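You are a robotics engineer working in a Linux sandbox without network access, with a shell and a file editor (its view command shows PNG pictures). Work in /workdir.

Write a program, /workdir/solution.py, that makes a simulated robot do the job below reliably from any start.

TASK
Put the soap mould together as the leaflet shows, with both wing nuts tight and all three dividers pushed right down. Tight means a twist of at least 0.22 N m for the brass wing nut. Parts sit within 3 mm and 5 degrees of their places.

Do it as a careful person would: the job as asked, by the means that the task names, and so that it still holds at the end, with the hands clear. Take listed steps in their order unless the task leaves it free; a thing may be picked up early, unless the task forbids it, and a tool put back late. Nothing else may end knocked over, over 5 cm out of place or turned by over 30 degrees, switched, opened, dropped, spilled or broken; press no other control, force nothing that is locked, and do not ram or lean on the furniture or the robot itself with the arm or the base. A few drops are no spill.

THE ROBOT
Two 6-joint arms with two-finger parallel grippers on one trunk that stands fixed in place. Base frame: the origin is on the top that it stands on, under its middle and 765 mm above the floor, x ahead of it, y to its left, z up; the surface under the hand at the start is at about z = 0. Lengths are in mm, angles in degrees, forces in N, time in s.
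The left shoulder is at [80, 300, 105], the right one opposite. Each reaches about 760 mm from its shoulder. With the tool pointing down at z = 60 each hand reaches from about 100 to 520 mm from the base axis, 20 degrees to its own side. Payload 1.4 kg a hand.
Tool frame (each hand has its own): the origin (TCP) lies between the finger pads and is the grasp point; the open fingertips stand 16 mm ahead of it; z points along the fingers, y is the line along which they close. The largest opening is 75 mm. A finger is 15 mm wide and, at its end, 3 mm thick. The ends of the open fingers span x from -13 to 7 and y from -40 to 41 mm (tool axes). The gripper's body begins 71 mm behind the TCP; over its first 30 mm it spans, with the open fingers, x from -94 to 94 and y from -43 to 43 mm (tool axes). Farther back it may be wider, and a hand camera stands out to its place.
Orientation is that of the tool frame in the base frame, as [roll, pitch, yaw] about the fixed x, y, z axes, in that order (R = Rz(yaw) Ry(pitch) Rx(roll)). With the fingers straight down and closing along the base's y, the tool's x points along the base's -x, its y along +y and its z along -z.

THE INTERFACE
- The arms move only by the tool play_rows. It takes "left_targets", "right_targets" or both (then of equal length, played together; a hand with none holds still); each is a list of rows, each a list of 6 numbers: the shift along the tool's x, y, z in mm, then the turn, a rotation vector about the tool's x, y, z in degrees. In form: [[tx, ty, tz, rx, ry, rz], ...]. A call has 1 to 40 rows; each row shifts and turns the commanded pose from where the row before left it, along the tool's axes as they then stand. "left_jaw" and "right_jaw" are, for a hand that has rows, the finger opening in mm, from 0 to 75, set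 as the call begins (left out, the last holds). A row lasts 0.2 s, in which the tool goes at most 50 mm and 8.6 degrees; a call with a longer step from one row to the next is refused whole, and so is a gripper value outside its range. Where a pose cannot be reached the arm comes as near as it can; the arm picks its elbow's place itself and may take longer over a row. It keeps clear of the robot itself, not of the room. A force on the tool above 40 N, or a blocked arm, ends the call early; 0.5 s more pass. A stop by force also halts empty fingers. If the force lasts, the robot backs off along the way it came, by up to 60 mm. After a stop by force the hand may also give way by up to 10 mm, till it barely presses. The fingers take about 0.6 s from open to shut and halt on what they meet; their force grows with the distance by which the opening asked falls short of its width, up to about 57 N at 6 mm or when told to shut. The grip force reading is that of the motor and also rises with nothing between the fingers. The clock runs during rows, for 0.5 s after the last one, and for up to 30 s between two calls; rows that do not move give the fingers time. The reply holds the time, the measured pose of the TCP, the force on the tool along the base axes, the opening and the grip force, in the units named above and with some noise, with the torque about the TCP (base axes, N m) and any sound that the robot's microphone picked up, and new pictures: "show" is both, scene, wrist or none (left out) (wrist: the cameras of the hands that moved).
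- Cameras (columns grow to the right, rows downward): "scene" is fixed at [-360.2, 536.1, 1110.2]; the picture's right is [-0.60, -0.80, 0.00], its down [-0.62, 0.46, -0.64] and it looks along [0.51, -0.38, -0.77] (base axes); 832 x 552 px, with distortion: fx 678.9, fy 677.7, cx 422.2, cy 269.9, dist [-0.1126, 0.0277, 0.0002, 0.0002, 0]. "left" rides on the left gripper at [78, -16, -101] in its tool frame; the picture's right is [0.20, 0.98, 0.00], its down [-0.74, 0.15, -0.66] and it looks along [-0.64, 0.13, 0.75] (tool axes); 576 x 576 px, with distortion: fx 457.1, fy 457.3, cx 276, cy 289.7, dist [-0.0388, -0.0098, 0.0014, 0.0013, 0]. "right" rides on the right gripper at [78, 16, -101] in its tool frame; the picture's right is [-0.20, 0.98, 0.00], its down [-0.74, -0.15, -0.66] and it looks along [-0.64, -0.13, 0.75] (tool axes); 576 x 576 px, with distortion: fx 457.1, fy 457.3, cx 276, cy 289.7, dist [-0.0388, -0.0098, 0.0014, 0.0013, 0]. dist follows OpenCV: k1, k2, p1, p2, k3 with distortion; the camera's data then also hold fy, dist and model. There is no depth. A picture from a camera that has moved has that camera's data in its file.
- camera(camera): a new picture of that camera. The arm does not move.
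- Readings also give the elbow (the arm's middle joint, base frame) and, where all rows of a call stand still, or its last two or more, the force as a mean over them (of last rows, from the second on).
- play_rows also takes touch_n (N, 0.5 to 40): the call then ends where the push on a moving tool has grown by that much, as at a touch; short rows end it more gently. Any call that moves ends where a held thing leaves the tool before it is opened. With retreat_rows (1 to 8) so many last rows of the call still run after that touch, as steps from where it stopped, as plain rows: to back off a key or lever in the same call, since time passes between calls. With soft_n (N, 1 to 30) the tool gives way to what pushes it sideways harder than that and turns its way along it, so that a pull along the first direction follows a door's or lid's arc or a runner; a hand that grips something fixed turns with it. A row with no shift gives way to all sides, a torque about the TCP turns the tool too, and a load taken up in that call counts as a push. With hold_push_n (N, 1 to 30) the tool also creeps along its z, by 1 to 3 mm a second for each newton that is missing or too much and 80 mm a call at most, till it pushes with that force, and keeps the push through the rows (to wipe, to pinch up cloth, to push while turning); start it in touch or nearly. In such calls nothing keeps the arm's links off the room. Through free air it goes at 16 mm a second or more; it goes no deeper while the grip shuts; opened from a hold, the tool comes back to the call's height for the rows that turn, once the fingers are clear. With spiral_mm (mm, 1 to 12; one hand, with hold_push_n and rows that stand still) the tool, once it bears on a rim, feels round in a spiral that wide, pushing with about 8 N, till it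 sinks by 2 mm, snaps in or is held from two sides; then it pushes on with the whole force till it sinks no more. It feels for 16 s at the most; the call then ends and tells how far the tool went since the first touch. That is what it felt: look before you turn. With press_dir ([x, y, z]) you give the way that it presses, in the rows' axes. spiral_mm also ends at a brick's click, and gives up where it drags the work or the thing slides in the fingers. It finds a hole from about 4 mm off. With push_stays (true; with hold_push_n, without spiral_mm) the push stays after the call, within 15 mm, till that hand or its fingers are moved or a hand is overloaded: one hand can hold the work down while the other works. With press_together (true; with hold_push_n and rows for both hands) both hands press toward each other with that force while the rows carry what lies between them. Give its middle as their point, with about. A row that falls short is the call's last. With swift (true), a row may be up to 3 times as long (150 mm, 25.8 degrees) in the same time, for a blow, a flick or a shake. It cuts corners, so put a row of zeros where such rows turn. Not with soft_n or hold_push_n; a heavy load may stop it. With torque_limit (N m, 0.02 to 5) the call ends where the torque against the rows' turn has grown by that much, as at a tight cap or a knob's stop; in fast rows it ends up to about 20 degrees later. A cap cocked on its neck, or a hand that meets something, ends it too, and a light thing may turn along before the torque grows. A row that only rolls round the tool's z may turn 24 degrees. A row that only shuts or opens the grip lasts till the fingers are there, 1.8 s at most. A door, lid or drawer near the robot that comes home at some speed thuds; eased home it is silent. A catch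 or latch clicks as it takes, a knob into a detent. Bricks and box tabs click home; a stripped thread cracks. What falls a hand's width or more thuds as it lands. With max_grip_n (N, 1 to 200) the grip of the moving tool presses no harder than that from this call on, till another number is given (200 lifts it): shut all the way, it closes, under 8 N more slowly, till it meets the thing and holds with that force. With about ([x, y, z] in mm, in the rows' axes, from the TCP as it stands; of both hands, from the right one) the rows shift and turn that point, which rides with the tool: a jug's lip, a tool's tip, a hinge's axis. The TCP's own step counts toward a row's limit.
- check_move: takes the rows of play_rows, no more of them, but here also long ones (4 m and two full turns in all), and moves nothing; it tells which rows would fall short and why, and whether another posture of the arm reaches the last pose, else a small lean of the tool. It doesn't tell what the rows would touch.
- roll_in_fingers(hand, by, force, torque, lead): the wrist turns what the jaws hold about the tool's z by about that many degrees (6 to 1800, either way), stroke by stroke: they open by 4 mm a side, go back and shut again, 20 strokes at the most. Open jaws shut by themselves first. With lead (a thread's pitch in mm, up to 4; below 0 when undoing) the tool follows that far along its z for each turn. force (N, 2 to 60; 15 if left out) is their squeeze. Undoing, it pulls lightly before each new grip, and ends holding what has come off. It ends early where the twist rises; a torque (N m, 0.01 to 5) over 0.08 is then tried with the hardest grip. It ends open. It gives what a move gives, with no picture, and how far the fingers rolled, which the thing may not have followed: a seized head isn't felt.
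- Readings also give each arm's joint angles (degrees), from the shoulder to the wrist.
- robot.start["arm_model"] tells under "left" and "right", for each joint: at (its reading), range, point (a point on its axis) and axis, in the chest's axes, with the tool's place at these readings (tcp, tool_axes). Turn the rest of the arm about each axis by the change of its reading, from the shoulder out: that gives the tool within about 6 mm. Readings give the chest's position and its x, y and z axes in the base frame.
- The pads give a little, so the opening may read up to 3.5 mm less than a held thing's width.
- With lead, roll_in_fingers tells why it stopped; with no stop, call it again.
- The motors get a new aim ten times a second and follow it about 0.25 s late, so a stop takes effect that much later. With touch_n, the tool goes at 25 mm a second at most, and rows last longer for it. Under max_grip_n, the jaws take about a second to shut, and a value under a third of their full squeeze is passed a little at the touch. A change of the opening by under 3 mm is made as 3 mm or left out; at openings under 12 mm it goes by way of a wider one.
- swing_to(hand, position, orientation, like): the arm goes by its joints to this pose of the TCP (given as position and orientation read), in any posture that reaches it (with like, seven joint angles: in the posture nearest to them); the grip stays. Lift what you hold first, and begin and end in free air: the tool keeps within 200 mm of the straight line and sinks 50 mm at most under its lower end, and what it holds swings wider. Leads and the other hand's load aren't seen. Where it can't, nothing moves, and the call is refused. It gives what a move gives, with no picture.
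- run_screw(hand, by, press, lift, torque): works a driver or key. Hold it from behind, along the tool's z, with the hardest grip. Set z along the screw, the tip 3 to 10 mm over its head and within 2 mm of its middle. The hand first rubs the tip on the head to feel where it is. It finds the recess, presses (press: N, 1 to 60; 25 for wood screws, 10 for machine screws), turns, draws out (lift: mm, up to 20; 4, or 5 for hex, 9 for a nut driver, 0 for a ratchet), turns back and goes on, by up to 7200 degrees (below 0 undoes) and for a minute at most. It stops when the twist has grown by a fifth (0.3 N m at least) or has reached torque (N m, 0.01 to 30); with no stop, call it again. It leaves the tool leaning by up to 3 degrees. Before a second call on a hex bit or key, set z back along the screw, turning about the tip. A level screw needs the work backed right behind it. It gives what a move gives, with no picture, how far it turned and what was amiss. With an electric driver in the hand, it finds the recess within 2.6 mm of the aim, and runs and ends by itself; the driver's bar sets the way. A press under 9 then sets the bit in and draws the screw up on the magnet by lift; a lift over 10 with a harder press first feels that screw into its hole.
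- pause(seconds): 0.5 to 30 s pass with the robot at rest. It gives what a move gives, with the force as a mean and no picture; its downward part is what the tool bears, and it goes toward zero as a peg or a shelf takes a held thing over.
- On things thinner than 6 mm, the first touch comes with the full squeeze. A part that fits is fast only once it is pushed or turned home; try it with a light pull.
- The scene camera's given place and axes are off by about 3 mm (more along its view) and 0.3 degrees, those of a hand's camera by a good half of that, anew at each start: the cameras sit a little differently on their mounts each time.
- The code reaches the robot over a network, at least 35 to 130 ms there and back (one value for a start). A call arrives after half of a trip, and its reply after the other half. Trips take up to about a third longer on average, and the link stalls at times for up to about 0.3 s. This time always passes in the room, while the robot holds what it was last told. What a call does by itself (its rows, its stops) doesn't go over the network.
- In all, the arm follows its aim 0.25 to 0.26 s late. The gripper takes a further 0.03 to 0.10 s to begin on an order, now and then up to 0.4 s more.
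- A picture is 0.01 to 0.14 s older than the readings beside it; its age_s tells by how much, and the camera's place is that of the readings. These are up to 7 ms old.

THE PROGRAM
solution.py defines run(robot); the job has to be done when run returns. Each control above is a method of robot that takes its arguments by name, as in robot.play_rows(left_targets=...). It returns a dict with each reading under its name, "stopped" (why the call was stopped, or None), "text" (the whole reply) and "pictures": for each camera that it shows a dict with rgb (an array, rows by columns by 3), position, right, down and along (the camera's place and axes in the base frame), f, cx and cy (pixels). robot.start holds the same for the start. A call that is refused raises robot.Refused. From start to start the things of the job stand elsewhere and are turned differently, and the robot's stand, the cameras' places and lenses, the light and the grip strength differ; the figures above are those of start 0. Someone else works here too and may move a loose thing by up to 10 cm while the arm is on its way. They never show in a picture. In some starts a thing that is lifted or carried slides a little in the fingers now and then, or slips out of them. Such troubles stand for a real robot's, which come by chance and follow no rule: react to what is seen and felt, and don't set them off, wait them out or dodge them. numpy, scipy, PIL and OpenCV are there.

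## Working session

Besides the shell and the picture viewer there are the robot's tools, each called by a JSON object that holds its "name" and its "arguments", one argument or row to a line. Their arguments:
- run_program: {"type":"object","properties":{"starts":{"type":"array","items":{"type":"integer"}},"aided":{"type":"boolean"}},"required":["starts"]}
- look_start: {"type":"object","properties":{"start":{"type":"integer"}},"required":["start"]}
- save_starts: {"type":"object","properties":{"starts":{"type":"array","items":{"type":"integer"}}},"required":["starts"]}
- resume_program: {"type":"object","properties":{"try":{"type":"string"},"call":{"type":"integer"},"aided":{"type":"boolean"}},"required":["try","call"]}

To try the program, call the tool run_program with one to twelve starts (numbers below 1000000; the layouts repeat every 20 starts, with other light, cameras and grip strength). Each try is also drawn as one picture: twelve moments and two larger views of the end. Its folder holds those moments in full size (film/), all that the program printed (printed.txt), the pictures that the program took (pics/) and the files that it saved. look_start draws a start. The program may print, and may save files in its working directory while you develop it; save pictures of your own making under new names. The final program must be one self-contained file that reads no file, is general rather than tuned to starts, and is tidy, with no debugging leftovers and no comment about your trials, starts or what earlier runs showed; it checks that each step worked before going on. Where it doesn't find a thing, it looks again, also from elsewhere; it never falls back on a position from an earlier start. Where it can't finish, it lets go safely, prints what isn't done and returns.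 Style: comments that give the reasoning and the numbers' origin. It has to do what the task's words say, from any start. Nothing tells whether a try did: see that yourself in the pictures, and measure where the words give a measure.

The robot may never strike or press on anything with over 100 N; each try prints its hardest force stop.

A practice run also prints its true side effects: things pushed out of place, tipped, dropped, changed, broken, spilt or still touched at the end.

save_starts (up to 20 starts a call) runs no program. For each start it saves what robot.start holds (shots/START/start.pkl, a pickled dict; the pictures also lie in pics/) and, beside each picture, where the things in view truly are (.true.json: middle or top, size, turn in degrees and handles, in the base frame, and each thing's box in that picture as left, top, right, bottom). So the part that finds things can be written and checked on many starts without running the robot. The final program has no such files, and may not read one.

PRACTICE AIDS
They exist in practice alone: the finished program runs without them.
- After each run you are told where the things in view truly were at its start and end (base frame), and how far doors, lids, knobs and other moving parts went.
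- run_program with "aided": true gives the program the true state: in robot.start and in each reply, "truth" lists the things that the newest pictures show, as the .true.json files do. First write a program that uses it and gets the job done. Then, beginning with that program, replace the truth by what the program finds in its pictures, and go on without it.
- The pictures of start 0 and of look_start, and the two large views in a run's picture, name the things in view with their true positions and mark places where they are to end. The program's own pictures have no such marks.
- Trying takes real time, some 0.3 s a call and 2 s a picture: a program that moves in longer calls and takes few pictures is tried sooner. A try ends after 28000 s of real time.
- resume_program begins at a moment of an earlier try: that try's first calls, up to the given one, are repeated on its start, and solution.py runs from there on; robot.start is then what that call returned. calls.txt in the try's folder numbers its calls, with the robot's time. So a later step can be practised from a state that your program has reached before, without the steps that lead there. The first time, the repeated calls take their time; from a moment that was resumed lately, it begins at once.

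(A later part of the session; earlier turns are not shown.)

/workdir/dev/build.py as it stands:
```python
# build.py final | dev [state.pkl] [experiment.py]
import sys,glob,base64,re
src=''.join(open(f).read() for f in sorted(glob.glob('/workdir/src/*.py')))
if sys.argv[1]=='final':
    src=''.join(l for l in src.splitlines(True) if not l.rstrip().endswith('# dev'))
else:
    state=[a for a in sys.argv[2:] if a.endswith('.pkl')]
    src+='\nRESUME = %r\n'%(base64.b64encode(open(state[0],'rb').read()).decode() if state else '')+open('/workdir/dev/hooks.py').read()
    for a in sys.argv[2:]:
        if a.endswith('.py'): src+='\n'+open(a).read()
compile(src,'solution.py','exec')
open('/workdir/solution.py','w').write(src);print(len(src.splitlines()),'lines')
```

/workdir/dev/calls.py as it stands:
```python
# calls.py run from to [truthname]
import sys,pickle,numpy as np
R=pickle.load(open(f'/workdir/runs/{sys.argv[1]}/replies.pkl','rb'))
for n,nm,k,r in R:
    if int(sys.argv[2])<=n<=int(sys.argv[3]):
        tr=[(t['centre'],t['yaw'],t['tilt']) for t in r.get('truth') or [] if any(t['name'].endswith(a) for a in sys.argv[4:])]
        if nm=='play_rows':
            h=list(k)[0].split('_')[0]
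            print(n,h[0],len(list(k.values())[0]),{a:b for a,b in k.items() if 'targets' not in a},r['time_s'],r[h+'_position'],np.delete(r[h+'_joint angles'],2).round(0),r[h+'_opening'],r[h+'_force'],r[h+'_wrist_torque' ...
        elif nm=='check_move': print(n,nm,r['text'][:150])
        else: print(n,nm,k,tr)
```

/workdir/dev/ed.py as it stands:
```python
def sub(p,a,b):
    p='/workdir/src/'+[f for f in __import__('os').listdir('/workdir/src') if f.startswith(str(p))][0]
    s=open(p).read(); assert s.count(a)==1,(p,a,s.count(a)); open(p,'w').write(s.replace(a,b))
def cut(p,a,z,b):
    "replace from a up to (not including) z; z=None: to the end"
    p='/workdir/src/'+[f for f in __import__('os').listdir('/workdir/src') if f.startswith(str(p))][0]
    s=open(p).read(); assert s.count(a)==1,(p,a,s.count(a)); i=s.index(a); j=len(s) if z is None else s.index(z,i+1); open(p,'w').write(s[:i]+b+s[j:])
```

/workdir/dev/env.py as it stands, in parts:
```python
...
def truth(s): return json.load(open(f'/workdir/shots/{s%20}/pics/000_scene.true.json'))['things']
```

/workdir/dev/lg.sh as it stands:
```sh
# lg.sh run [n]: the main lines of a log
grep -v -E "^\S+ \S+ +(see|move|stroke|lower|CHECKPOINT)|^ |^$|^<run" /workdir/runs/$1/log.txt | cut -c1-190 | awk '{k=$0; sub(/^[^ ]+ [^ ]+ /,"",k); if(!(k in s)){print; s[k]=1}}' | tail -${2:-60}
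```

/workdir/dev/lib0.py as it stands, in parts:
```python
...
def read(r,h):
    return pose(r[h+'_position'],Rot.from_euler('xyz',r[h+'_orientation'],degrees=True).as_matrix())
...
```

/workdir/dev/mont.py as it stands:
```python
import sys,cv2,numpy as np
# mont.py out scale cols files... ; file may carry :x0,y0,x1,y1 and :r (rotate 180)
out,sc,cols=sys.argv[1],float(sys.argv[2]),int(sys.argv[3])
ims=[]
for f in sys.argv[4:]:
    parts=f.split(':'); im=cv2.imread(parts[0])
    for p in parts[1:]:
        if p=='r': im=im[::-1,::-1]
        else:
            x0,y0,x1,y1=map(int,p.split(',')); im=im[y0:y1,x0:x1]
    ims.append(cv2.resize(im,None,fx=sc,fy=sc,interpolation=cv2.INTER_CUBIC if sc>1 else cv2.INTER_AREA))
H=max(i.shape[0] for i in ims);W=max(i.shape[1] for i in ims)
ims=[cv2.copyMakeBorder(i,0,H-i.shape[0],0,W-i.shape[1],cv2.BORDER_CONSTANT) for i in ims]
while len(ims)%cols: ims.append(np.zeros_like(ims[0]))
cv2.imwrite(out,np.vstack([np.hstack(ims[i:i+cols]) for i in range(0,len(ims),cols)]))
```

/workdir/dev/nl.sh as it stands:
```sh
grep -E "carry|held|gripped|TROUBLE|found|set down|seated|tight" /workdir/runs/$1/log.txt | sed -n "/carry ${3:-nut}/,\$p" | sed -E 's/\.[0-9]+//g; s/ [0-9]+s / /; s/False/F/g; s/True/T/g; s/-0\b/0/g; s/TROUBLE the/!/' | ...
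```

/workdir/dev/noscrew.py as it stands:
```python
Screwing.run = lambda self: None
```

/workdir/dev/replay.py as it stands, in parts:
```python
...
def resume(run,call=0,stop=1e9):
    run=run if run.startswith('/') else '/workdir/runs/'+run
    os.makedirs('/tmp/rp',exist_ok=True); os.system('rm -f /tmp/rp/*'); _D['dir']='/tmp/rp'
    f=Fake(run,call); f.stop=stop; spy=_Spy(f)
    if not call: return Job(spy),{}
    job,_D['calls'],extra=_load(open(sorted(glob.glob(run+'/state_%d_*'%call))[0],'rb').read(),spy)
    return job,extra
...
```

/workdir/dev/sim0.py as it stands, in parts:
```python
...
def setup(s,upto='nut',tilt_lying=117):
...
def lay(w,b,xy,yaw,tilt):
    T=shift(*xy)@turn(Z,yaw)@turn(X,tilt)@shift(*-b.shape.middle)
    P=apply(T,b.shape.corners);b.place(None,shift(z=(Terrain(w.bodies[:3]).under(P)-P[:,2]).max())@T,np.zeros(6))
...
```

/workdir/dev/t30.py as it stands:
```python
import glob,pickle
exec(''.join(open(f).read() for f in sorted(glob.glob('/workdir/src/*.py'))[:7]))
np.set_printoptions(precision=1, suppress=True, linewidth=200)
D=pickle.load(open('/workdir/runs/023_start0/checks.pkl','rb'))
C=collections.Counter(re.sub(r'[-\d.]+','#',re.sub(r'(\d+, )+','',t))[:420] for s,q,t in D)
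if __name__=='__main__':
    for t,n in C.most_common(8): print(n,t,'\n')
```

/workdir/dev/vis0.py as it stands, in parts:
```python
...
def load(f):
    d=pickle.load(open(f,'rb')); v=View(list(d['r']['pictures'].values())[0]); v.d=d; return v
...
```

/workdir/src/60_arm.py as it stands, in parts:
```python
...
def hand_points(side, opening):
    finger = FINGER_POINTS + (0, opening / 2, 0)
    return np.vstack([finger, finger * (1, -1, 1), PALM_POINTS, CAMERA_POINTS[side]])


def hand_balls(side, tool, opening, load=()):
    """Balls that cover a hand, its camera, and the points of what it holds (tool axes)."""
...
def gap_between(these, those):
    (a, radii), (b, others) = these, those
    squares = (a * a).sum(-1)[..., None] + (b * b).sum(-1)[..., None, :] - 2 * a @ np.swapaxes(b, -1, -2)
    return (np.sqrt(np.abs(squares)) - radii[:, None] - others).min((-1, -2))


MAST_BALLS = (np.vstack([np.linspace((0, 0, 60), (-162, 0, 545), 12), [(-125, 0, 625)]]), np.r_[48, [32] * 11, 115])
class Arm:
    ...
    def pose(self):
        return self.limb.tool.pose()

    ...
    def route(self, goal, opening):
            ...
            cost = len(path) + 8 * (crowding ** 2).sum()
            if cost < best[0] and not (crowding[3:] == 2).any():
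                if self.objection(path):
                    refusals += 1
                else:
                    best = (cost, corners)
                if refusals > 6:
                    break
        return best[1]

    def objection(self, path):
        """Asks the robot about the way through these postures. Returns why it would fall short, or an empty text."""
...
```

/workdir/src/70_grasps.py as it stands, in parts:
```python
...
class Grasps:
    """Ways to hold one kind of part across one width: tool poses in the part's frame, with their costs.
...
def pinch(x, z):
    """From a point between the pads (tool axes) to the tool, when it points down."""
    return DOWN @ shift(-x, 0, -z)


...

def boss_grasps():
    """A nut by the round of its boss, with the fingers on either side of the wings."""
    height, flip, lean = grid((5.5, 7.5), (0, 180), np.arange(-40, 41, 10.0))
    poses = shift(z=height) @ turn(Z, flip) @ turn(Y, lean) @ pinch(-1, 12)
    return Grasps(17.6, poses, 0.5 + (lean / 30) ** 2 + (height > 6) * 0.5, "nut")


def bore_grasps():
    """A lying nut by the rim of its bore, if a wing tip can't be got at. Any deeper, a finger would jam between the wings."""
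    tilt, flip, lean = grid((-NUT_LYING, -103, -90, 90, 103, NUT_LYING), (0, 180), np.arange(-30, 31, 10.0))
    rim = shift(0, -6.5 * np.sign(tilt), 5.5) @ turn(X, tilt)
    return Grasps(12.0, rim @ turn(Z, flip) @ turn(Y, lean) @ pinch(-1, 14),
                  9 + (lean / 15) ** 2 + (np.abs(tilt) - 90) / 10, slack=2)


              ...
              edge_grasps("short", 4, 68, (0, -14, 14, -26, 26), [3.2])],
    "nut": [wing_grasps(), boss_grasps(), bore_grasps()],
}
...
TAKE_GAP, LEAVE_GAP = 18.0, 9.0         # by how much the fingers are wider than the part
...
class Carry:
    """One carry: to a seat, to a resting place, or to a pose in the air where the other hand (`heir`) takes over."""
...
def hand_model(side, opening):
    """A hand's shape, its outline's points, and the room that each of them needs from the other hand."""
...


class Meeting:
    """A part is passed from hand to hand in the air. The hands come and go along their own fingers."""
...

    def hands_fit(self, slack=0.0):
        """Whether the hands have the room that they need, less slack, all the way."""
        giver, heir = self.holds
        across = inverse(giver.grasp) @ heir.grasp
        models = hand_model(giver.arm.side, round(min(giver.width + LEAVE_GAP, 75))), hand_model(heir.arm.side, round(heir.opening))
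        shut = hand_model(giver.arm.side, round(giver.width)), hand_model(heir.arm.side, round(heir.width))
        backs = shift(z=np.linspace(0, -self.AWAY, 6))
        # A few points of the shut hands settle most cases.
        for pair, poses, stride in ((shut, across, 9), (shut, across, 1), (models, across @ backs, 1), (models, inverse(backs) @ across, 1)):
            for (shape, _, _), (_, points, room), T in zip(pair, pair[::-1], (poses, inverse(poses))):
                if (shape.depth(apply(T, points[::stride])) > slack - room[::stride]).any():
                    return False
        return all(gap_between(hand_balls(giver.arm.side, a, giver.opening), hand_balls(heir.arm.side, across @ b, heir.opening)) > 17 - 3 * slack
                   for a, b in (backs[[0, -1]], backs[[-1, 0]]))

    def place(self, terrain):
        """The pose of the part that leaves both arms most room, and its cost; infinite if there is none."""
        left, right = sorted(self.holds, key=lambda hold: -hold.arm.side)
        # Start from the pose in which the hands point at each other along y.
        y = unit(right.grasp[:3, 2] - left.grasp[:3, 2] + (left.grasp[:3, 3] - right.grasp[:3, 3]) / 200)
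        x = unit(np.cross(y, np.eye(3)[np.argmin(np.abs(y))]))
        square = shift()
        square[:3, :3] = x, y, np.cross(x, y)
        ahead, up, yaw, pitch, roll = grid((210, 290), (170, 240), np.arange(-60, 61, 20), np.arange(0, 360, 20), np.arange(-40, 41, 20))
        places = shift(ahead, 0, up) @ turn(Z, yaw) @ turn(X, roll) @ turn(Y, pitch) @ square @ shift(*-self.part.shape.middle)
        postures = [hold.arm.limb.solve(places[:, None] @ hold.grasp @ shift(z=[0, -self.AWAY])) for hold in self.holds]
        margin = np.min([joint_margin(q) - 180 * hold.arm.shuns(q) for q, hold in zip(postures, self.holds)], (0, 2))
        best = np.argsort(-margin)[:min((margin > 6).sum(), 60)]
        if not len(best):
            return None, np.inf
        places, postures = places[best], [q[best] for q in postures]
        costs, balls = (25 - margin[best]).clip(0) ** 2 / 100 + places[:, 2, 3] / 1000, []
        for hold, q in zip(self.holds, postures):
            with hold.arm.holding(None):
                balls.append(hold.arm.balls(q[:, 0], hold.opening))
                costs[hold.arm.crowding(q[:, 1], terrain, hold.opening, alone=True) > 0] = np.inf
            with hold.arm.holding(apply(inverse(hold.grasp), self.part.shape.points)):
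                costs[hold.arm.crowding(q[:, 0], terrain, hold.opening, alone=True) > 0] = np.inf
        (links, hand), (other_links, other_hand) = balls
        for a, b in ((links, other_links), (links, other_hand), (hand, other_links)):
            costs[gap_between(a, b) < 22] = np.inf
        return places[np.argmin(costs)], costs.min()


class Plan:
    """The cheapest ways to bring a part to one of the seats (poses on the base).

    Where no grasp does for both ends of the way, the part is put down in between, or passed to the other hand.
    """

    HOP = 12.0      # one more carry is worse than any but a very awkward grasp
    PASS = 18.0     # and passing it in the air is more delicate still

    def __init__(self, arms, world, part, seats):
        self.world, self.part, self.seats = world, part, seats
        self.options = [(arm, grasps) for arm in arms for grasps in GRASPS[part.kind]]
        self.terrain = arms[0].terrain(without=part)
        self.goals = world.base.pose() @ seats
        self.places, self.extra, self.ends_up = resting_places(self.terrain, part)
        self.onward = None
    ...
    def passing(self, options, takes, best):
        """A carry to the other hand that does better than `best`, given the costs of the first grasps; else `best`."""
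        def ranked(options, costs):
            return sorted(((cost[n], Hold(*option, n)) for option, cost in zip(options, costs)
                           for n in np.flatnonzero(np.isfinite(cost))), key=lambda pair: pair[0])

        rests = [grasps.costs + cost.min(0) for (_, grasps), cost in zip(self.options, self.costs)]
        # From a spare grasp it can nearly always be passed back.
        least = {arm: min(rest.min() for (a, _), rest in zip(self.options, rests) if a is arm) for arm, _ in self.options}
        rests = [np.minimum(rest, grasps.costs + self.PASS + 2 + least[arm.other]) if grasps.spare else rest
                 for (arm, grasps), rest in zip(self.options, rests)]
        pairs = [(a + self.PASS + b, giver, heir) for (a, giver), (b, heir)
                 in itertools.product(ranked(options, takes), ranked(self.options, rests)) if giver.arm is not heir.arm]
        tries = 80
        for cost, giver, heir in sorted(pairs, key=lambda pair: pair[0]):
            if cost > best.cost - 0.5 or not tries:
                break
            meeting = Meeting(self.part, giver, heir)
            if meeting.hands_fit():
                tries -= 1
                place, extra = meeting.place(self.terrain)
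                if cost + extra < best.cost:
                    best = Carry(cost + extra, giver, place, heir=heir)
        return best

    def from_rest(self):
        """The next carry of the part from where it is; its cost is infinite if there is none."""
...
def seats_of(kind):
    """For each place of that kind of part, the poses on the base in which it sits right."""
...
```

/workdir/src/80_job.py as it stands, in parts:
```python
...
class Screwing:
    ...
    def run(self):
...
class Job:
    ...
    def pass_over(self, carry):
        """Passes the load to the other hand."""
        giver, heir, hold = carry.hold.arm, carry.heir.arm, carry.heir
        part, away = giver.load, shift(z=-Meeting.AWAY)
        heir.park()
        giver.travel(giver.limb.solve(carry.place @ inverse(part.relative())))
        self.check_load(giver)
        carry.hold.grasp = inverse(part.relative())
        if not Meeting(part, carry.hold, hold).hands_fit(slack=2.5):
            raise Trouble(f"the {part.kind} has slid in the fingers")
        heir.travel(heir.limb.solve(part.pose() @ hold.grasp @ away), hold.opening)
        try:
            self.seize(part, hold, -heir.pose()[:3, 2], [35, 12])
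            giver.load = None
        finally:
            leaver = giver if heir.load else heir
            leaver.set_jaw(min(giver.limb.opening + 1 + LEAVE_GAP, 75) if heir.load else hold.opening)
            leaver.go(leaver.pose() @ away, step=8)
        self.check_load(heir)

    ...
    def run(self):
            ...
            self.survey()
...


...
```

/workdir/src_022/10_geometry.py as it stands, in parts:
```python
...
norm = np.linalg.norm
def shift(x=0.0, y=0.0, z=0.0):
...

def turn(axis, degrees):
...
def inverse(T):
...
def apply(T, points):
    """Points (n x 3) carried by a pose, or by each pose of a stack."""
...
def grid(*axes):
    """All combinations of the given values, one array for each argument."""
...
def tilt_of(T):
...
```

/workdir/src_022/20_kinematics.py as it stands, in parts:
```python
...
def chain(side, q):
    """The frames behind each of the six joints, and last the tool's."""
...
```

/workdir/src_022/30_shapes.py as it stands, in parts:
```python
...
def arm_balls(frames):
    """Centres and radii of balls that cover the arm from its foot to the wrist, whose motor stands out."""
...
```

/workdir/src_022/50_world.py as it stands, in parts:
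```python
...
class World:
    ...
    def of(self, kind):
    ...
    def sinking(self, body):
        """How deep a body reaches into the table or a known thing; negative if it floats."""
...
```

```bash
cd /workdir && python3 - <<'EOF'
exec(open('dev/ed.py').read())
cut(70,'def boss_grasps():','def bore_grasps','''def boss_grasps(from_below):
    """A nut by the round of its boss, with the fingers on either side of the wings' plane."""
    depth, flip, lean = grid((5.5, 3.5), (0, 180), np.arange(-36, 37, 12.0))
    middle = shift(z=5.5) @ turn(Y, 180 * from_below)
    poses = middle @ shift(z=5.5 - depth) @ turn(Z, flip) @ turn(Y, lean) @ pinch(-1, 12)
    return Grasps(17.6, poses, 0.5 + (lean / 30) ** 2 + (depth < 5) * 0.5, "nut", spare=from_below)


''')
sub(70,'boss_grasps(), bore','boss_grasps(False), boss_grasps(True), bore')
cut(70,'    def hands_fit(self','    def place(self','''    def tightness(self, limit):
        """By how much the hands lack ample room (mm), at the worst point of their ways; infinite if over the limit."""
        giver, heir = self.holds
        across = inverse(giver.grasp) @ heir.grasp
        models = hand_model(giver.arm.side, round(min(giver.width + LEAVE_GAP, 75))), hand_model(heir.arm.side, round(heir.opening))
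        shut = hand_model(giver.arm.side, round(giver.width)), hand_model(heir.arm.side, round(heir.width))
        backs = shift(z=np.linspace(0, -self.AWAY, 6))
        lack = 0.0
        # A few points of the shut hands settle most cases.
        for pair, poses, stride in ((shut, across, 9), (shut, across, 1), ((shut[0], models[1]), across @ backs, 1),
                                    ((models[0], shut[1]), inverse(backs) @ across, 1)):
            for (shape, _, _), (_, points, room), T in zip(pair, pair[::-1], (poses, inverse(poses))):
                lack = max(lack, (shape.depth(apply(T, points[::stride])) + room[::stride]).max())
                if lack > limit:
                    return np.inf
        apart_enough = all(gap_between(hand_balls(giver.arm.side, a, giver.opening),
                                       hand_balls(heir.arm.side, across @ b, heir.opening)) > 22 - 2.5 * limit
                           for a, b in (backs[[0, -1]], backs[[-1, 0]]))
        return lack if apart_enough else np.inf

''')
cut(70,'            if meeting.hands_fit():','        return best\n\n    def from_rest','''            cost += 1.5 * meeting.tightness(2.5)
            if cost < best.cost:
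                tries -= 1
                place, extra = meeting.place(self.terrain)
                if cost + extra < best.cost:
                    best = Carry(cost + extra, giver, place, heir=heir)
''')
sub(80,'if not Meeting(part, carry.hold, hold).hands_fit(slack=2.5):','if np.isinf(Meeting(part, carry.hold, hold).tightness(4.5)):')
sub(70,'PASS = 18.0 ','PASS = 14.0 ')
EOF
cat > dev/t33.py <<'EOF'
exec(open('/workdir/dev/sim0.py').read())
def code(c):
    if not np.isfinite(c.cost): return 'FAIL'
    h=c.hold; return '%s%s%s%.0f'%(h.arm.name[0].upper(),{45:'',18:'b',12:'o'}[round(h.width)],'.' if c.seat is not None else ('>' if c.heir.grasp[2,2]<0 else '<') if c.heir else '_',c.cost)
for s in map(int,sys.argv[1:]):
    w,arms=setup(s,'nut',90); t=time.time()
    if len([t for t in truth(s) if 'nut' in t['name']])<2: w.of('nut')[1].known=False
    for part in [p for p in w.of('nut') if p.known]:
        T=part.pose(); m=part.middle(); p=Plan(arms,w,part,seats_of('nut')[s%2]); out=[]
        for yaw in range(0,360,30):
            lay(w,part,m[:2],yaw,90 if yaw%60 else 117); out.append(code(p.from_rest()))
        part.place(None,T,np.zeros(6)); print(s,m[:2].round(),' '.join(out),'%.0fs'%(time.time()-t),flush=True)
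EOF
export OPENBLAS_NUM_THREADS=1; (timeout 560 python3 dev/t33.py 0 1 2 3 4 > /tmp/a.txt & timeout 560 python3 dev/t33.py 5 6 7 8 9 > /tmp/b.txt; wait); cat /tmp/a.txt /tmp/b.txt
```

```text
0 [ 224. -171.] R>23 R.6 L>24 Ro>27 Ro>26 L_24 R>24 R_20 R>23 R.8 Ro>26 R>23 8s
0 [ 235. -241.] R>23 R_21 R>24 R_19 Ro>26 R_20 R>24 R.6 R>23 R>21 R>26 R.11 16s
1 [ 226. -175.] R>23 R_21 R>23 R.10 Ro>25 R_23 R>24 R.6 R>23 R.8 R>23 R>21 10s
1 [ 218. -264.] R>24 R>27 R>26 Ro>24 Ro>26 L.9 R_25 R.12 R>23 Ro>24 Ro>27 R>23 19s
2 [ 238. -157.] R>23 R_19 R>23 R_19 Lo>25 Ro>25 L>24 L.7 R>23 R.6 R>23 R>22 9s
2 [ 212. -254.] R>24 R>26 Ro>27 Ro>26 Ro>26 L.8 R_24 R.7 R>23 Ro>25 Ro>27 R>25 17s
3 [ 178. -157.] L>24 R.6 R>23 Ro>28 L>24 Ro>24 L>24 L.11 R>23 R.11 Ro>25 Ro>24 9s
3 [ 209. -283.] R>28 Lo>40 Ro>26 Ro>28 Ro>26 R.7 Ro>31 Ro>35 Ro>28 Ro>25 Ro>29 R>23 16s
4 [ 211. -150.] R>23 R.6 R>23 R>23 L>23 L_21 L>23 L.8 R>23 R.6 R>24 R>22 9s
4 [ 197. -288.] FAIL FAIL Ro>28 Ro>37 Ro>29 R.10 R_25 FAIL R>26 Ro>26 Ro>35 Ro>27 14s
5 [ 171. -197.] Ro>28 R.10 R<39 R_23 Ro>25 Ro>27 L_24 R.6 R>25 R>21 Ro>26 Ro>24 7s
5 [ 195. -275.] R>32 Ro>47 Ro>25 R.10 Ro>25 R.13 Ro>31 Ro>31 R>28 Ro>25 Ro>30 Ro>26 13s
6 [ 151. -113.] L>24 R.6 R>23 R_21 L>23 L_21 L>23 R>21 L>22 L.8 R>23 R>21 11s
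6 [ 203. -198.] R>23 R.6 R>24 R.8 Ro>25 R.9 R>24 R.6 R>23 R.9 Ro>25 R>24 18s
7 [ 195. -134.] R>23 R.6 R>23 R.11 Ro>25 L_20 R>24 R.6 R>23 R.7 R>23 R>21 9s
8 [ 239. -251.] R>23 R_20 R>24 Ro>25 Ro>26 R.7 R>23 R.6 R>24 Ro>25 R>26 R.8 7s
9 [145. -70.] R>23 R.6 R>23 L_23 R>24 L_22 R>25 R>22 R>23 L_24 R>23 R>22 8s
9 [ 164. -201.] Ro>28 R>23 Ro>35 FAIL L_25 L.8 Ro>25 R.8 Lo>35 Ro>25 Ro>28 Ro>25 15s
```

```bash
cd /workdir && export OPENBLAS_NUM_THREADS=1; python3 dev/fake.py 5,6 2>&1 | tail; ls runs/022_start5/state_* | sort -t_ -k3 -n | head -12; python3 dev/build.py dev $(ls runs/022_start5/state_*_end.pkl | sort -t_ -k3 -n | tail -1) dev/noscrew.py
```

```text
235 tight 0.3325 (np.float64(-100.0), np.float64(7.299999999999997))
313 tight 0.3325 (np.float64(-160.6250000000001), np.float64(5.353385416666669))
5 calls 440 open []  Lsi12 Lsi12 Ren30 Ren30 Rnu45 Rnu12 Lnu45 Llo4 Rsh4 Rsh4 16s
307 tight 0.3325 (np.float64(-100.0), np.float64(7.299999999999997))
392 tight 0.3325 (np.float64(-155.62500000000023), np.float64(5.353385416666669))
6 calls 520 open []  Lsi12 Lsi12 Ren30 Ren30 Len30 Lnu45 Rnu45 Rnu45 Lnu18 Llo4 Rsh4 Rsh4 26s
runs/022_start5/state_23_survey.pkl
runs/022_start5/state_55_hover.pkl
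runs/022_start5/state_66_side.pkl
runs/022_start5/state_87_hover.pkl
runs/022_start5/state_103_side.pkl
runs/022_start5/state_123_hover.pkl
runs/022_start5/state_136_end.pkl
runs/022_start5/state_162_hover.pkl
runs/022_start5/state_175_end.pkl
runs/022_start5/state_189_nut_stuck.pkl
runs/022_start5/state_195_nut_stuck.pkl
runs/022_start5/state_209_nut_stuck.pkl
2569 lines
```

{"name": "resume_program", "arguments": {
  "try": "022_start5",
  "call": 175,
  "aided": true
}}

```text
start 5: the program ran to its end; ended at 422 s after 177 calls; force stops 0; side effects: none; picture: runs/024_start5/film.png
truly, at the start (base frame, mm): soap mould base middle [309.0, -4.0, 46.0], turned -98.0 degrees; soap mould side middle [426.0, 327.0, 38.0], turned -9.0 degrees; soap mould end middle [347.0, -230.0, 36.0], turned -98.0 degrees; short soap divider middle [229.0, -354.0, 42.0], turned -8.0 degrees; soap mould side middle [415.0, 258.0, 38.0], turned -9.0 degrees; soap mould end middle [337.0, -300.0, 36.0], turned -98.0 degrees; short soap divider middle [352.0, -372.0, 42.0], turned -8.0 degrees; long soap divider middle [403.0, 189.0, 42.0], turned -9.0 degrees; brass wing nut middle [171.0, -197.0, 17.0], turned -159.0 degrees; brass wing nut middle [195.0, -275.0, 17.0], turned -117.0 degrees; left soap mould parts board middle [415.0, 258.0, 12.0], turned -99.0 degrees; right soap mould parts board middle [299.0, -286.0, 12.0], turned -98.0 degrees; soap mould leaflet middle [606.0, -58.0, 133.0], turned -98.0 degrees
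truly, at the end (base frame, mm): soap mould base middle [309.0, -4.0, 46.0], turned -98.0 degrees; soap mould side middle [258.0, 3.0, 46.0], turned -98.0 degrees; soap mould end middle [293.0, -115.0, 48.0], turned -98.0 degrees; short soap divider middle [228.0, -355.0, 42.0], turned -8.0 degrees; soap mould side middle [360.0, -12.0, 46.0], turned -98.0 degrees; soap mould end middle [325.0, 107.0, 48.0], turned 82.0 degrees; short soap divider middle [352.0, -372.0, 42.0], turned -8.0 degrees; long soap divider middle [403.0, 189.0, 42.0], turned -9.0 degrees; brass wing nut middle [147.0, -205.0, 9.0], turned -139.0 degrees; brass wing nut middle [292.0, -125.0, 95.0], turned -58.0 degrees; right soap mould parts board middle [299.0, -286.0, 12.0], turned -98.0 degrees; left soap mould parts board middle [415.0, 258.0, 12.0], turned -99.0 degrees
 line 2452, in assemble
    raise Trouble(f"the {step[0]} can't be fitted")
<run_path>.Trouble: the nut can't be fitted
```

```bash
cd /workdir && bash dev/nl.sh 024_start5 60; grep MOVED runs/024_start5/log.txt
```

```text
175 carry nut right 6 T [0 10 21 93 93 -49] [296 -123 83 0 0 62]
191 gripped [1 0 0 0 0 0] 11
191 ! grip on the nut is 11 mm wide
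194 carry nut right 7 T [0 11 21 90 90 -52] [296 -123 83 0 0 62]
199 ! nut isn't where it was
208 carry nut right 11 T [0 13 18 90 90 -52] [296 -123 83 0 0 62]
209 ! right arm would come too near the robot
209 carry nut right 24 F [0 12 18 82 82 -59] [250 -240 11 18 10 59]
210 ! right arm would come too near the robot
210 carry nut right 26 F [1 20 2 77 0 0] [287 -10 166 -26 78 93]
220 gripped [0 -1 0 0 0 0] 10
222 held 16 F T [1 20 2 81 0 1] [291 -8 163 -39 50 114]
236 gripped [0 0 0 0 0 0] 44
239 held 12 F F [0 2 22 119 117 -17] [150 70 0 0 0 0]
253   set down [-1 0 0 0 0 0] 0
260 found nut [148 70 12] 0
264 carry nut right 0 T [0 -2 22 -122 122 10] [296 -123 83 0 0 -57]
280 gripped [0 0 0 0 0 0] 44
282 held 0 T F [0 -2 21 -122 122 9] [296 -123 83 0 0 -57]
301 seated [0 0 0 0 0 0] 0
304 TROUBLE no way to bring the nut to its place
312 TROUBLE no way to bring the nut to its place
316 TROUBLE no way to bring the nut to its place
320 TROUBLE no way to bring the nut to its place
324 carry nut right 25 F [0 10 24 88 88 -55] [140 -120 3 14 17 98]
325 ! right arm would come too near the robot
325 carry nut right 25 F [0 10 24 88 88 -55] [140 -120 3 14 17 98]
326 ! right arm would come too near the robot
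326 TROUBLE no way to bring the nut to its place
330 TROUBLE no way to bring the nut to its place
334 TROUBLE no way to bring the nut to its place
338 TROUBLE no way to bring the nut to its place
342 carry nut right 25 F [0 10 24 88 88 -55] [140 -120 3 14 17 98]
343 ! right arm would come too near the robot
343 TROUBLE no way to bring the nut to its place
347 carry nut right 29 F [0 12 22 82 82 -59] [140 -120 4 21 25 97]
348 ! right arm would come too near the robot
348 TROUBLE no way to bring the nut to its place
352 TROUBLE no way to bring the nut to its place
```

```bash
cd /workdir && sed -n 1,22p runs/024_start5/log.txt | cut -c1-150; python3 dev/calls.py 024_start5 180 199 "nut" | cut -c1-230; ls runs/024_start5/o01[89]*
```

```text
175 0s carry nut right 6.50 True [0.0 10.8 21.8 93.5 93.5 -49.7] [296.7 -123.4 83.2 0.1 0.0 62.1]
185 216s     see right 1.6/0.33 ba:9/0.65 ri:27/0.68 nu:29/0.46 *nu:56/0.59
187 218s     see right 0.8/0.06 ri:25/0.72 nu:15/0.33 *nu:37/0.59
191 222s gripped [1.1 0.8 -0.2 -0.1 0.1 -0.1] 11.30
191 222s TROUBLE the grip on the nut is 11.3 mm wide
191 222s CHECKPOINT nut_stuck real 349s
194 226s carry nut right 7.40 True [0.0 11.2 21.0 90.7 90.7 -52.4] [296.6 -123.3 83.2 0.1 0.0 62.1]
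199 231s     see right 0.4/0.21 ri:27/0.73 nu:28/0.42 *nu:39/0.15
199 231s TROUBLE the nut isn't where it was
199 231s CHECKPOINT nut_stuck real 364s
203 234s     see right 0.5/0.12 ba:9/0.72 ri:20/0.86 *nu:62/0.19
208 240s     see right 0.8/0.44 ba:17/0.54 ri:101/0.58 nu:12/0.26 *nu:63/0.53
208 240s carry nut right 11.92 True [0.0 13.8 18.5 90.7 90.7 -52.4] [296.4 -123.3 83.2 0.1 0.0 62.2]
209 240s TROUBLE the right arm would come too near the robot
209 240s CHECKPOINT nut_stuck real 387s
209 240s carry nut right 24.14 False [0.0 12.1 18.6 82.3 82.3 -59.8] [250.0 -240.0 11.3 18.1 10.5 59.4]
210 240s TROUBLE the right arm would come too near the robot
210 240s CHECKPOINT nut_stuck real 399s
210 240s carry nut right 26.16 False [1.0 20.1 2.4 77.0 -0.0 0.0] [287.0 -10.2 166.5 -26.4 78.0 93.3]
216 263s     see right 1.3/0.34 ba:18/0.70 ri:77/0.62 sh:13/0.80 *nu:57/0.67 nu:52/0.39
218 265s     see right 0.3/0.15 ba:15/0.68 ri:58/0.58 sh:15/0.71 *nu:56/0.66 nu:55/0.36
220 268s gripped [-0.3 -1.0 0.1 0.0 -0.0 -0.0] 10.10
180 l 18 {} 211.7 [382.3, 327.6, 233.4] [-5.  2. 78. 74. 90. -0.] 74.9 [-2.8, -0.7, -3.5] -0.05  [([157.0, -192.0, 9.0], -162.0, 100), ([194.0, -276.0, 17.0], -117.0, 90)]
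181 check_move every row is in reach
182 check_move every row is in reach
183 check_move every row is in reach
184 r 18 {'right_jaw': 63.4} 216.1 [158.8, -205.2, 71.7] [ 75.   9. 126.  79. 109. -25.] 62.9 [-0.2, 0.0, 1.7] -0.02  [([157.0, -192.0, 9.0], -162.0, 100), ([194.0, -276.0, 17.0], -117.0, 90)]
185 camera {'camera': 'right'} [([157.0, -192.0, 9.0], -162.0, 100), ([194.0, -276.0, 17.0], -117.0, 90)]
186 r 4 {} 217.8 [158.6, -200.0, 45.3] [ 76.  19. 125.  76. 110. -20.] 62.9 [-0.1, -2.5, 1.1] -0.01  [([157.0, -192.0, 9.0], -162.0, 100), ([194.0, -276.0, 17.0], -117.0, 90)]
187 camera {'camera': 'right'} [([157.0, -192.0, 9.0], -162.0, 100), ([194.0, -276.0, 17.0], -117.0, 90)]
188 r 4 {} 219.7 [159.2, -197.5, 33.9] [ 75.  21. 125.  74. 110. -19.] 62.9 [-0.8, 0.1, 1.4] 0.02  [([157.0, -192.0, 9.0], -162.0, 100), ([194.0, -276.0, 17.0], -117.0, 90)]
189 r 1 {} 220.4 [159.4, -197.8, 32.5] [ 75.  22. 125.  73. 110. -19.] 62.9 [-1.5, -2.4, 2.0] 0.01  [([157.0, -192.0, 9.0], -162.0, 100), ([194.0, -276.0, 17.0], -117.0, 90)]
190 r 1 {} 221.2 [159.2, -197.6, 32.4] [ 75.  22. 125.  73. 110. -19.] 62.9 [-0.9, -2.3, 2.6] 0.01  [([157.0, -192.0, 9.0], -162.0, 100), ([194.0, -276.0, 17.0], -117.0, 90)]
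191 r 1 {'right_jaw': 0.0} 222.3 [161.0, -197.8, 33.5] [ 75.  22. 125.  74. 110. -19.] 11.3 [-0.1, -0.9, 0.9] 0.05  [([148.0, -204.0, 9.0], -139.0, 91), ([193.0, -276.0, 17.0], -117.0, 90)]
192 r 1 {'right_jaw': 21.3} 223.5 [161.5, -197.5, 33.5] [ 75.  22. 125.  74. 111. -19.] 21.1 [0.4, 3.1, 0.5] -0.05  [([147.0, -205.0, 9.0], -139.0, 90), ([193.0, -276.0, 17.0], -117.0, 90)]
193 r 4 {} 224.9 [162.8, -195.3, 51.0] [ 75.  20. 123.  78. 111. -18.] 21.4 [-0.3, 0.6, -2.3] -0.01  [([147.0, -205.0, 9.0], -139.0, 90), ([193.0, -276.0, 17.0], -117.0, 90)]
194 r 3 {} 226.1 [163.5, -195.4, 71.1] [ 75.  17. 121.  82. 111. -19.] 21.4 [0.5, 0.0, -1.8] 0.0  [([147.0, -205.0, 9.0], -139.0, 90), ([193.0, -276.0, 17.0], -117.0, 90)]
195 check_move every row is in reach
196 check_move every row is in reach
197 check_move every row is in reach
198 r 1 {'right_jaw': 63.4} 231.0 [158.9, -198.1, 72.0] [ 74.  13. 123.  81. 109. -20.] 63.4 [0.7, 3.8, 0.3] -0.01  [([147.0, -205.0, 9.0], -139.0, 90), ([193.0, -276.0, 17.0], -117.0, 90)]
199 camera {'camera': 'right'} [([147.0, -205.0, 9.0], -139.0, 90), ([193.0, -276.0, 17.0], -117.0, 90)]
runs/024_start5/o0185_right.jpg
runs/024_start5/o0187_right.jpg
runs/024_start5/o0199_right.jpg
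```

```bash
cd /workdir && grep MOVED runs/022_start*/log.txt | cut -c6-150 | awk '{print}' | head -20; python3 dev/mont.py v/a.png 0.8 3 runs/024_start5/o0185_right.jpg runs/024_start5/o0187_right.jpg runs/024_start5/o0199_right.jpg
```

```text
022_start3/log.txt:38 63s MOVED brass wing nut [209.0, -283.0, 17.0] -95.00 -> [213.0, -222.0, 17.0] -96.00 90
022_start3/log.txt:189 241s MOVED soap mould end [139.0, 22.0, 67.0] 9.00 -> [148.0, 19.0, 24.0] 91.00 90
022_start3/log.txt:229 311s MOVED soap mould end [284.0, 1.0, 164.0] 132.00 -> [92.0, 150.0, 72.0] -170.00 10
022_start3/log.txt:231 313s MOVED soap mould end [92.0, 150.0, 72.0] -170.00 -> [94.0, 150.0, 62.0] -170.00 19
022_start3/log.txt:234 317s MOVED soap mould end [94.0, 150.0, 61.0] -169.00 -> [94.0, 150.0, 56.0] -169.00 24
022_start3/log.txt:260 360s MOVED soap mould end [94.0, 150.0, 56.0] -169.00 -> [79.0, 152.0, 46.0] 174.00 43
022_start3/log.txt:261 360s MOVED soap mould end [79.0, 152.0, 46.0] 174.00 -> [75.0, 152.0, 27.0] 98.00 89
022_start4/log.txt:443 706s MOVED brass wing nut [252.0, 349.0, 20.0] 20.00 -> [311.0, 334.0, 20.0] 21.00 0
022_start5/log.txt:113 133s MOVED brass wing nut [171.0, -197.0, 17.0] -159.00 -> [157.0, -192.0, 9.0] -162.00 100
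022_start6/log.txt:328 461s MOVED brass wing nut [278.0, -372.0, 44.0] 0.00 -> [292.0, -383.0, 8.0] 26.00 117
022_start9/log.txt:286 441s MOVED soap mould base [257.0, 103.0, 46.0] -90.00 -> [254.0, 106.0, 49.0] -92.00 1
022_start9/log.txt:286 441s MOVED soap mould side [207.0, 103.0, 47.0] -90.00 -> [204.0, 107.0, 50.0] -92.00 1
022_start9/log.txt:289 446s MOVED soap mould side [205.0, 106.0, 51.0] -92.00 -> [204.0, 105.0, 47.0] -92.00 0
022_start9/log.txt:289 446s MOVED soap mould end [252.0, -8.0, 53.0] -92.00 -> [252.0, -9.0, 48.0] -92.00 2
```

View /workdir/v/a.png

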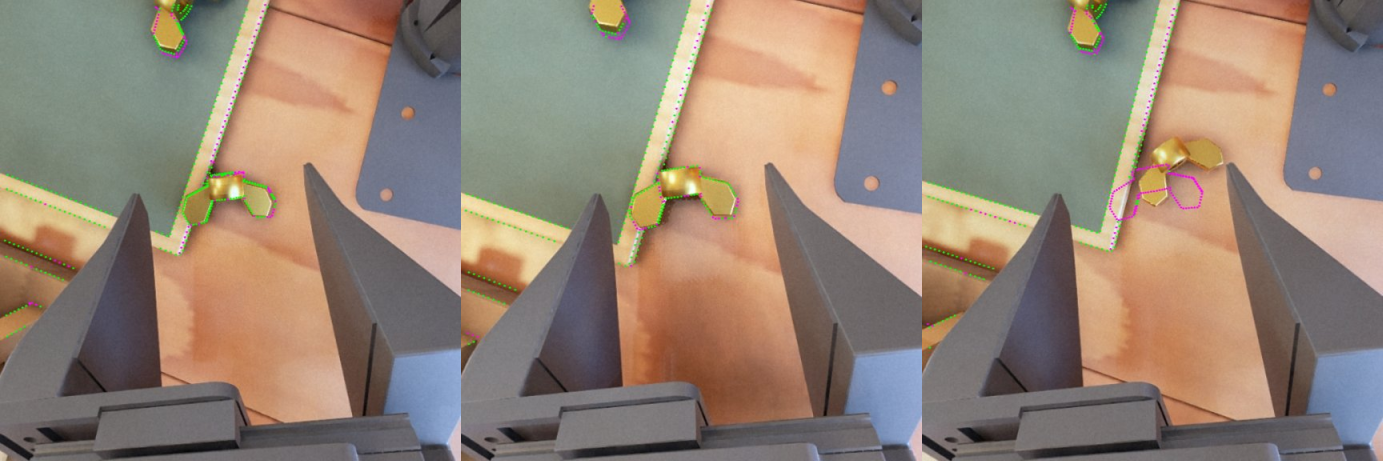

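```bash
cd /workdir && sed -n 1,135p src/40_vision.py | grep -n "class \|def " ; sed -n '/^class Estimate/,/^class Joints/p' src/40_vision.py; cp runs/022_start5/state_175_end.pkl runs/024_start5/; cat > /tmp/r.py <<'EOF'
exec(open('/workdir/dev/replay.py').read())
job,_=resume('024_start5',175,190)
w=job.world
def show(t):
    for n in w.of('nut')[:2]: print(t,n.middle(),apply(n.pose(),np.array([[22.7,0,15.7],[-22.7,0,15.7]])).ravel(),'sink %.1f'%w.sinking(n),'tilt %.0f'%tilt_of(n.pose()))
show('before')
try: job.run()
except Done: pass
show('after'); a=job.right
P=apply(a.pose(),hand_points(a.side,63)); print(P[np.argsort(P[:,2])[:2]], w.right_board.pose()[:3,3], tilt_of(w.right_board.pose()))
for n in w.of('nut'): print(apply(inverse(a.pose())@n.pose(),np.array([[22.7,0,15.7],[-22.7,0,15.7]])))
EOF
python3 /tmp/r.py
```

```text
9:def camera_pose(picture):
16:def bin_of(tangents):
21:class Lens:
24:    def __init__(self, picture, scale=1.0):
30:    def project(self, points):
33:    def cells(self, pixels):
37:    def block(self, pieces, balls=()):
51:    def shows(self, pixels, depths):
55:class View(Lens):
58:    def __init__(self, picture, camera, scale=1.0):
68:    def find_edges(self):
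94:    def match(self, pixels, bins):
99:    def classes(self):
114:    def colour_match(self, points, colours):
127:class Estimate:
130:    def __init__(self):
135:    def allot(self, count):
class Estimate:
    SIZE = 176

    def __init__(self):
        self.mean = np.zeros(self.SIZE)
        self.spread = np.zeros((self.SIZE, self.SIZE))      # the covariance
        self.used = 0

    def allot(self, count):
        self.used += count
        return slice(self.used - count, self.used)

    def forget(self, slots, keep=0.0):
        self.mean[slots] *= keep
        self.spread[slots] *= keep
        self.spread[:, slots] *= keep


def sigmas(across, up, tilt, yaw):
    return np.array([across, across, up, tilt, tilt, yaw], float)


class Frame:
    """A pose: that of the parent frame, then a given one, then an estimated correction."""

    def __init__(self, estimate, parent=None, local=None, sigma=(0,) * 6):
        self.estimate, self.slots = estimate, estimate.allot(6)
        self.place(parent, shift() if local is None else local, sigma)

    def place(self, parent, local, sigma, pivot=None):
        self.parent, self.local = parent, local
        self.estimate.forget(self.slots)
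        self.loosen(sigma, pivot)

    def loosen(self, sigma, pivot=None):
        """Adds doubt, given about a frame in the parent (else in the parent's axes, about this origin)."""
        A = adjoint(inverse(self.local) @ (shift(*self.local[:3, 3]) if pivot is None else pivot)) * sigma
        self.estimate.spread[self.slots, self.slots] += A @ A.T

    def relative(self):
        return self.local @ to_pose(self.estimate.mean[self.slots])

    def pose(self):
        return self.parent.pose() @ self.relative() if self.parent else self.relative()

    def motion(self):
        """6 x SIZE: how this frame moves, in the outer axes, with each entry of the estimate."""
        M = self.parent.motion() if self.parent else np.zeros((6, Estimate.SIZE))
        M[:, self.slots] += adjoint(self.pose())
        return M

    def rides_on(self, other):
        return self is other or (self.parent is not None and self.parent.rides_on(other))


class Joints(Frame):
before [ 200.04 -275.12   16.84] [ 185.78 -293.33   16.78  206.37 -252.87   16.78] sink -0.1 tilt 91
before [ 161.89 -196.31   16.65] [ 139.16 -200.54   16.09  181.35 -183.81   17.01] sink -2.5 tilt 91
after [ 199.57 -275.36   16.8 ] [ 185.33 -293.59   16.73  205.87 -253.1    16.75] sink 0.2 tilt 91
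after [ 160.77 -191.05   16.37] [ 137.81 -193.48   15.07  181.17 -180.15   16.69] sink -4.1 tilt 96
[[ 124.41 -193.77    8.44]
 [ 127.46 -192.83    8.55]] [ 304.72 -284.16    0.15] 0.039360165038715166
[[ 82.     5.89  82.93]
 [ 56.5  -25.64  62.51]]
[[ -2.18  21.9   12.66]
 [ -2.07 -23.5   12.56]]
```

```bash
cd /workdir && cat > /tmp/r.py <<'EOF'
import json,numpy as np,cv2
p=json.load(open('/workdir/start0/pics/000_scene.json'))
K=np.array([[p['f'],0,p['cx']],[0,p.get('fy',p['f']),p['cy']],[0,0,1]])
u=cv2.undistortPoints(np.array([[(328,485),(420,423),(443,443),(348,510)]],float),K,np.array(p['dist']))[:,0]
R=np.array([p['right'],p['down'],p['along']]).T
for a in u:
    r=R@np.r_[a,1]; print((p['position']-r*(p['position'][2]-3)/r[2]).round())
EOF
python3 /tmp/r.py; cat > dev/t31.py <<'EOF'
__name__='x'
exec(open('/workdir/dev/t30.py').read())
rows=[]
for s,q,t in D:
    F=chain(s,q); c,r=arm_balls(F); hand=hand_balls(s,F[-1],75)
    g=min(gap_between(hand,(c[:-5],r[:-5])),gap_between(hand,MAST_BALLS),gap_between((c,r),MAST_BALLS))
    P=apply(F[-1],hand_points(s,75))-(60,300*s,0)
    d=norm((np.abs(P)-(36,100,20)).clip(0),axis=1).min()
    rows.append(('fall' in t,g,d))
R=np.array(rows,float); B=R[(R[:,0]>0)&(R[:,1]>0)]; print(B[:,1:].round().astype(int).tolist())
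S=R[R[:,1]>10]; print([(lo,int(((S[:,2]>=lo)&(S[:,2]<lo+5)&(S[:,0]>0)).sum()),int(((S[:,2]>=lo)&(S[:,2]<lo+5)).sum())) for lo in range(0,40,5)])
EOF
python3 dev/t31.py; grep -n "MAST" src/*.py | cut -c1-140
```

```text
[ 90. 399.   3.]
[ 91. 204.   3.]
[ 35. 195.   3.]
[ 33. 396.   3.]
[[3, 21], [23, 1], [3, 16], [21, 0], [30, 23], [8, 16], [4, 16], [18, 9], [8, 0], [7, 16], [12, 0], [2, 33]]
[(0, 3, 4), (5, 1, 1), (10, 0, 3), (15, 0, 1), (20, 1, 7), (25, 0, 5), (30, 0, 6), (35, 0, 4)]
src/30_shapes.py:203:MAST = [rod(0, 0, 45, (0, 100), 12), np.vstack([circle(0, 0, 75, 26), circle(-162, 0, 545, 26)]),
src/50_world.py:54:    pieces, balls = [apply(back, p) for p in MAST], []
src/60_arm.py:20:        pieces = [apply(b.pose(), p) for b in bodies for p in b.shape.pieces] + MAST[:1]
src/60_arm.py:72:MAST_BALLS = (np.vstack([np.linspace((0, 0, 60), (-162, 0, 545), 12), [(-125, 0, 625)]]), np.r_[48, [32] * 11, 115])
src/60_arm.py:196:                                  gap_between(hand, MAST_BALLS), gap_between((centres, radii), MAST_BALLS)])
src/60_arm.py:202:        return np.minimum(gap_between(load, (centres[..., :-5, :], radii[:-5])), gap_between(load, MAST_BALLS))
```

```bash
cd /workdir && for s in 8 9; do echo == $s; grep -n "STOPPED" runs/022_start$s/log.txt | grep -v torque | cut -c1-200; done; bash dev/lg.sh 022_start9 200 | awk '$1>=255 && $1<=292' | cut -c1-150
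```

```text
== 8
133:201 238s STOPPED stopped in row 1 (right hand): the force on the tool passed its limit at 43 N (the readings are from after the stop); the commanded pose is now the measured one
451:479 727s STOPPED stopped in row 6 (right hand): the held thing left the tool; the commanded pose is now the measured one
460:489 742s STOPPED stopped in row 30 (left hand): the arm was blocked (arm near the robot's body); the commanded pose is now the measured one
== 9
134:188 220s STOPPED stopped in row 1 (right hand): the arm was blocked (forearm on something outside); the commanded pose is now the measured one
285 440s STOPPED stopped in row 3 (right hand): the torque grew by the amount asked; the commanded pose is now the measured one
286 441s MOVED soap mould base [257.0, 103.0, 46.0] -90.00 -> [254.0, 106.0, 49.0] -92.00 1
286 441s MOVED soap mould side [207.0, 103.0, 47.0] -90.00 -> [204.0, 107.0, 50.0] -92.00 1
289 446s MOVED soap mould side [205.0, 106.0, 51.0] -92.00 -> [204.0, 105.0, 47.0] -92.00 0
289 446s MOVED soap mould end [252.0, -8.0, 53.0] -92.00 -> [252.0, -9.0, 48.0] -92.00 2
291 447s tight 0.36 (-86.92 1.60)
291 447s carry nut left 22.23 False [2.0 12.0 6.5 90.0 -0.0 0.0] [160.0 -90.0 17.2 89.0 15.7 15.7]
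```

```bash
cd /workdir && bash dev/lg.sh 022_start8 300 | awk '$1>=185 && $1<=203 || $1>=470 && $1<=490' | cut -c1-150; bash dev/lg.sh 022_start9 300 | awk '$1>=172 && $1<=190' | cut -c1-150;  python3 dev/calls.py 022_start8 199 201 | cut -c1-150; python3 dev/calls.py 022_start8 489 489 | cut -c1-150; python3 dev/calls.py 022_start9 186 188 | cut -c1-150; python3 dev/calls.py 022_start9 285 289 | cut -c1-150
```

```text
186 218s down? [-0.2 0.6 0.4 -0.2 -0.0 -0.3]
191 223s seated [-0.2 0.7 0.7 0.0 0.0 -0.2] 0
191 223s carry nut right 7.39 True [-0.0 9.7 23.5 93.5 -93.5 49.7] [299.9 -74.5 83.0 -0.2 -0.0 -165.5]
201 238s STOPPED stopped in row 1 (right hand): the force on the tool passed its limit at 43 N (the readings are from after the stop); the commanded p
201 238s KEY stops so far 1, the hardest at 43 N
201 238s TROUBLE the right arm was stopped: stopped in row 1 (right hand): the force on the tool passed its limit at 43 N (the readings are from after
475 722s gripped [0.4 0.4 -0.3 0.1 0.3 0.0] 14.80
477 724s TROUBLE the nut has slid in the fingers
479 727s STOPPED stopped in row 6 (right hand): the held thing left the tool; the commanded pose is now the measured one
479 727s TROUBLE the nut slipped from the fingers
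483 730s   find? nut [150.4 -204.0 20.0] [133.8 -223.1 8.0] 118.05 1 [17.9 17.4 13.7 12.8 5.8]
489 742s STOPPED stopped in row 30 (left hand): the arm was blocked (arm near the robot's body); the commanded pose is now the measured one
489 742s KEY stops so far 2, the hardest at 43 N
489 742s TROUBLE the left arm was stopped: stopped in row 30 (left hand): the arm was blocked (arm near the robot's body); the commanded pose is now t
489 742s   no way to a viewpoint left [92.2 59.1 38.6 78.5 103.8 -106.8]
489 742s   no way to a viewpoint left [71.6 47.9 59.9 65.2 75.6 113.6]
489 742s   no way to a viewpoint left [70.5 58.9 39.5 78.6 74.3 97.1]
176 204s seated [-0.7 0.5 0.6 0.5 0.0 -0.0] 0
176 204s carry nut right 7.94 True [0.0 13.5 19.4 93.5 93.5 -49.7] [243.7 -18.1 83.1 0.1 0.0 107.4]
185 218s KEY the right forearm leant on something, up to 25 N 
186 219s KEY the right forearm leant on something, up to 31 N 
187 220s KEY the right forearm leant on something, up to 39 N 
187 220s KEY hardest press of base, trunk or arm so far 39 N
188 220s STOPPED stopped in row 1 (right hand): the arm was blocked (forearm on something outside); the commanded pose is now the measured one
188 220s KEY the right forearm leant on something, up to 43 N 
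188 220s KEY hardest press of base, trunk or arm so far 43 N
188 220s KEY stops so far 1
188 220s TROUBLE the right arm was stopped: stopped in row 1 (right hand): the arm was blocked (forearm on something outside); the commanded pose is n
189 222s KEY the right forearm leant on something, up to 18 N 
189 222s carry nut left 8.77 True [0.0 11.6 23.4 101.5 -101.5 41.0] [243.7 -18.1 83.1 0.1 0.0 87.4]
199 r 4 {} 235.9 [228.0, -243.6, 29.4] [ 39. -26. 148.  45. 123.  50.] 62.7 [-3.9, 0.2, 17.5] 0.22  []
200 r 1 {} 236.7 [227.5, -244.1, 28.3] [ 39. -25. 148.  45. 123.  50.] 62.1 [-11.5, -2.2, 29.3] 0.3  []
201 r 1 {} 237.8 [228.4, -243.6, 30.4] [ 39. -25. 148.  46. 123.  50.] 62.8 [-3.7, 0.3, 13.8] 0.15 stopped in row 1 (right hand): the force on the too
489 l 30 {'left_jaw': 75.0} 741.7 [137.8, -184.6, 69.5] [ 80.  24.  95.  22.  83. -11.] 75.0 [-1.0, -1.5, -1.2] 0.03 stopped in row 30 (left hand): th
186 r 2 {} 218.6 [159.7, -193.4, 34.0] [ 64.  17. 123.  73. 100. -22.] 62.9 [-2.0, -6.1, 18.0] -0.04  []
187 r 2 {} 219.6 [159.1, -193.6, 33.4] [ 64.  17. 123.  73.  99. -22.] 62.9 [-4.1, -8.6, 24.4] 0.01  []
188 r 1 {} 220.4 [160.3, -191.1, 36.5] [ 64.  16. 122.  74.  99. -22.] 62.9 [-0.8, -2.4, 11.0] 0.01 stopped in row 1 (right hand): the arm was blocked
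285 r 25 {'torque_limit': 0.33} 439.5 [254.6, -22.3, 104.2] [ 60.  20.  86.  74.  89. -52.] 44.7 [1.9, 4.4, 3.4] -0.1 stopped in row 3 (right hand): t
286 r 5 {} 441.0 [249.1, -18.8, 110.2] [ 59.  22.  81.  76.  88. -36.] 44.7 [-3.6, -5.5, -7.2] 0.42  []
287 r 3 {} 442.2 [249.3, -18.8, 110.2] [ 59.  22.  81.  76.  88. -33.] 44.7 [-5.7, -5.5, -7.0] 0.42  []
288 r 3 {} 443.4 [250.2, -19.0, 110.2] [ 58.  23.  80.  76.  87. -31.] 44.7 [-1.0, 1.5, -4.5] 0.42  []
289 r 8 {'swift': True, 'right_jaw': 66.0} 445.7 [252.3, -21.0, 113.8] [ 62.  15.  90.  74.  88. -79.] 65.5 [0.2, 1.6, -0.2] -0.08  []
```

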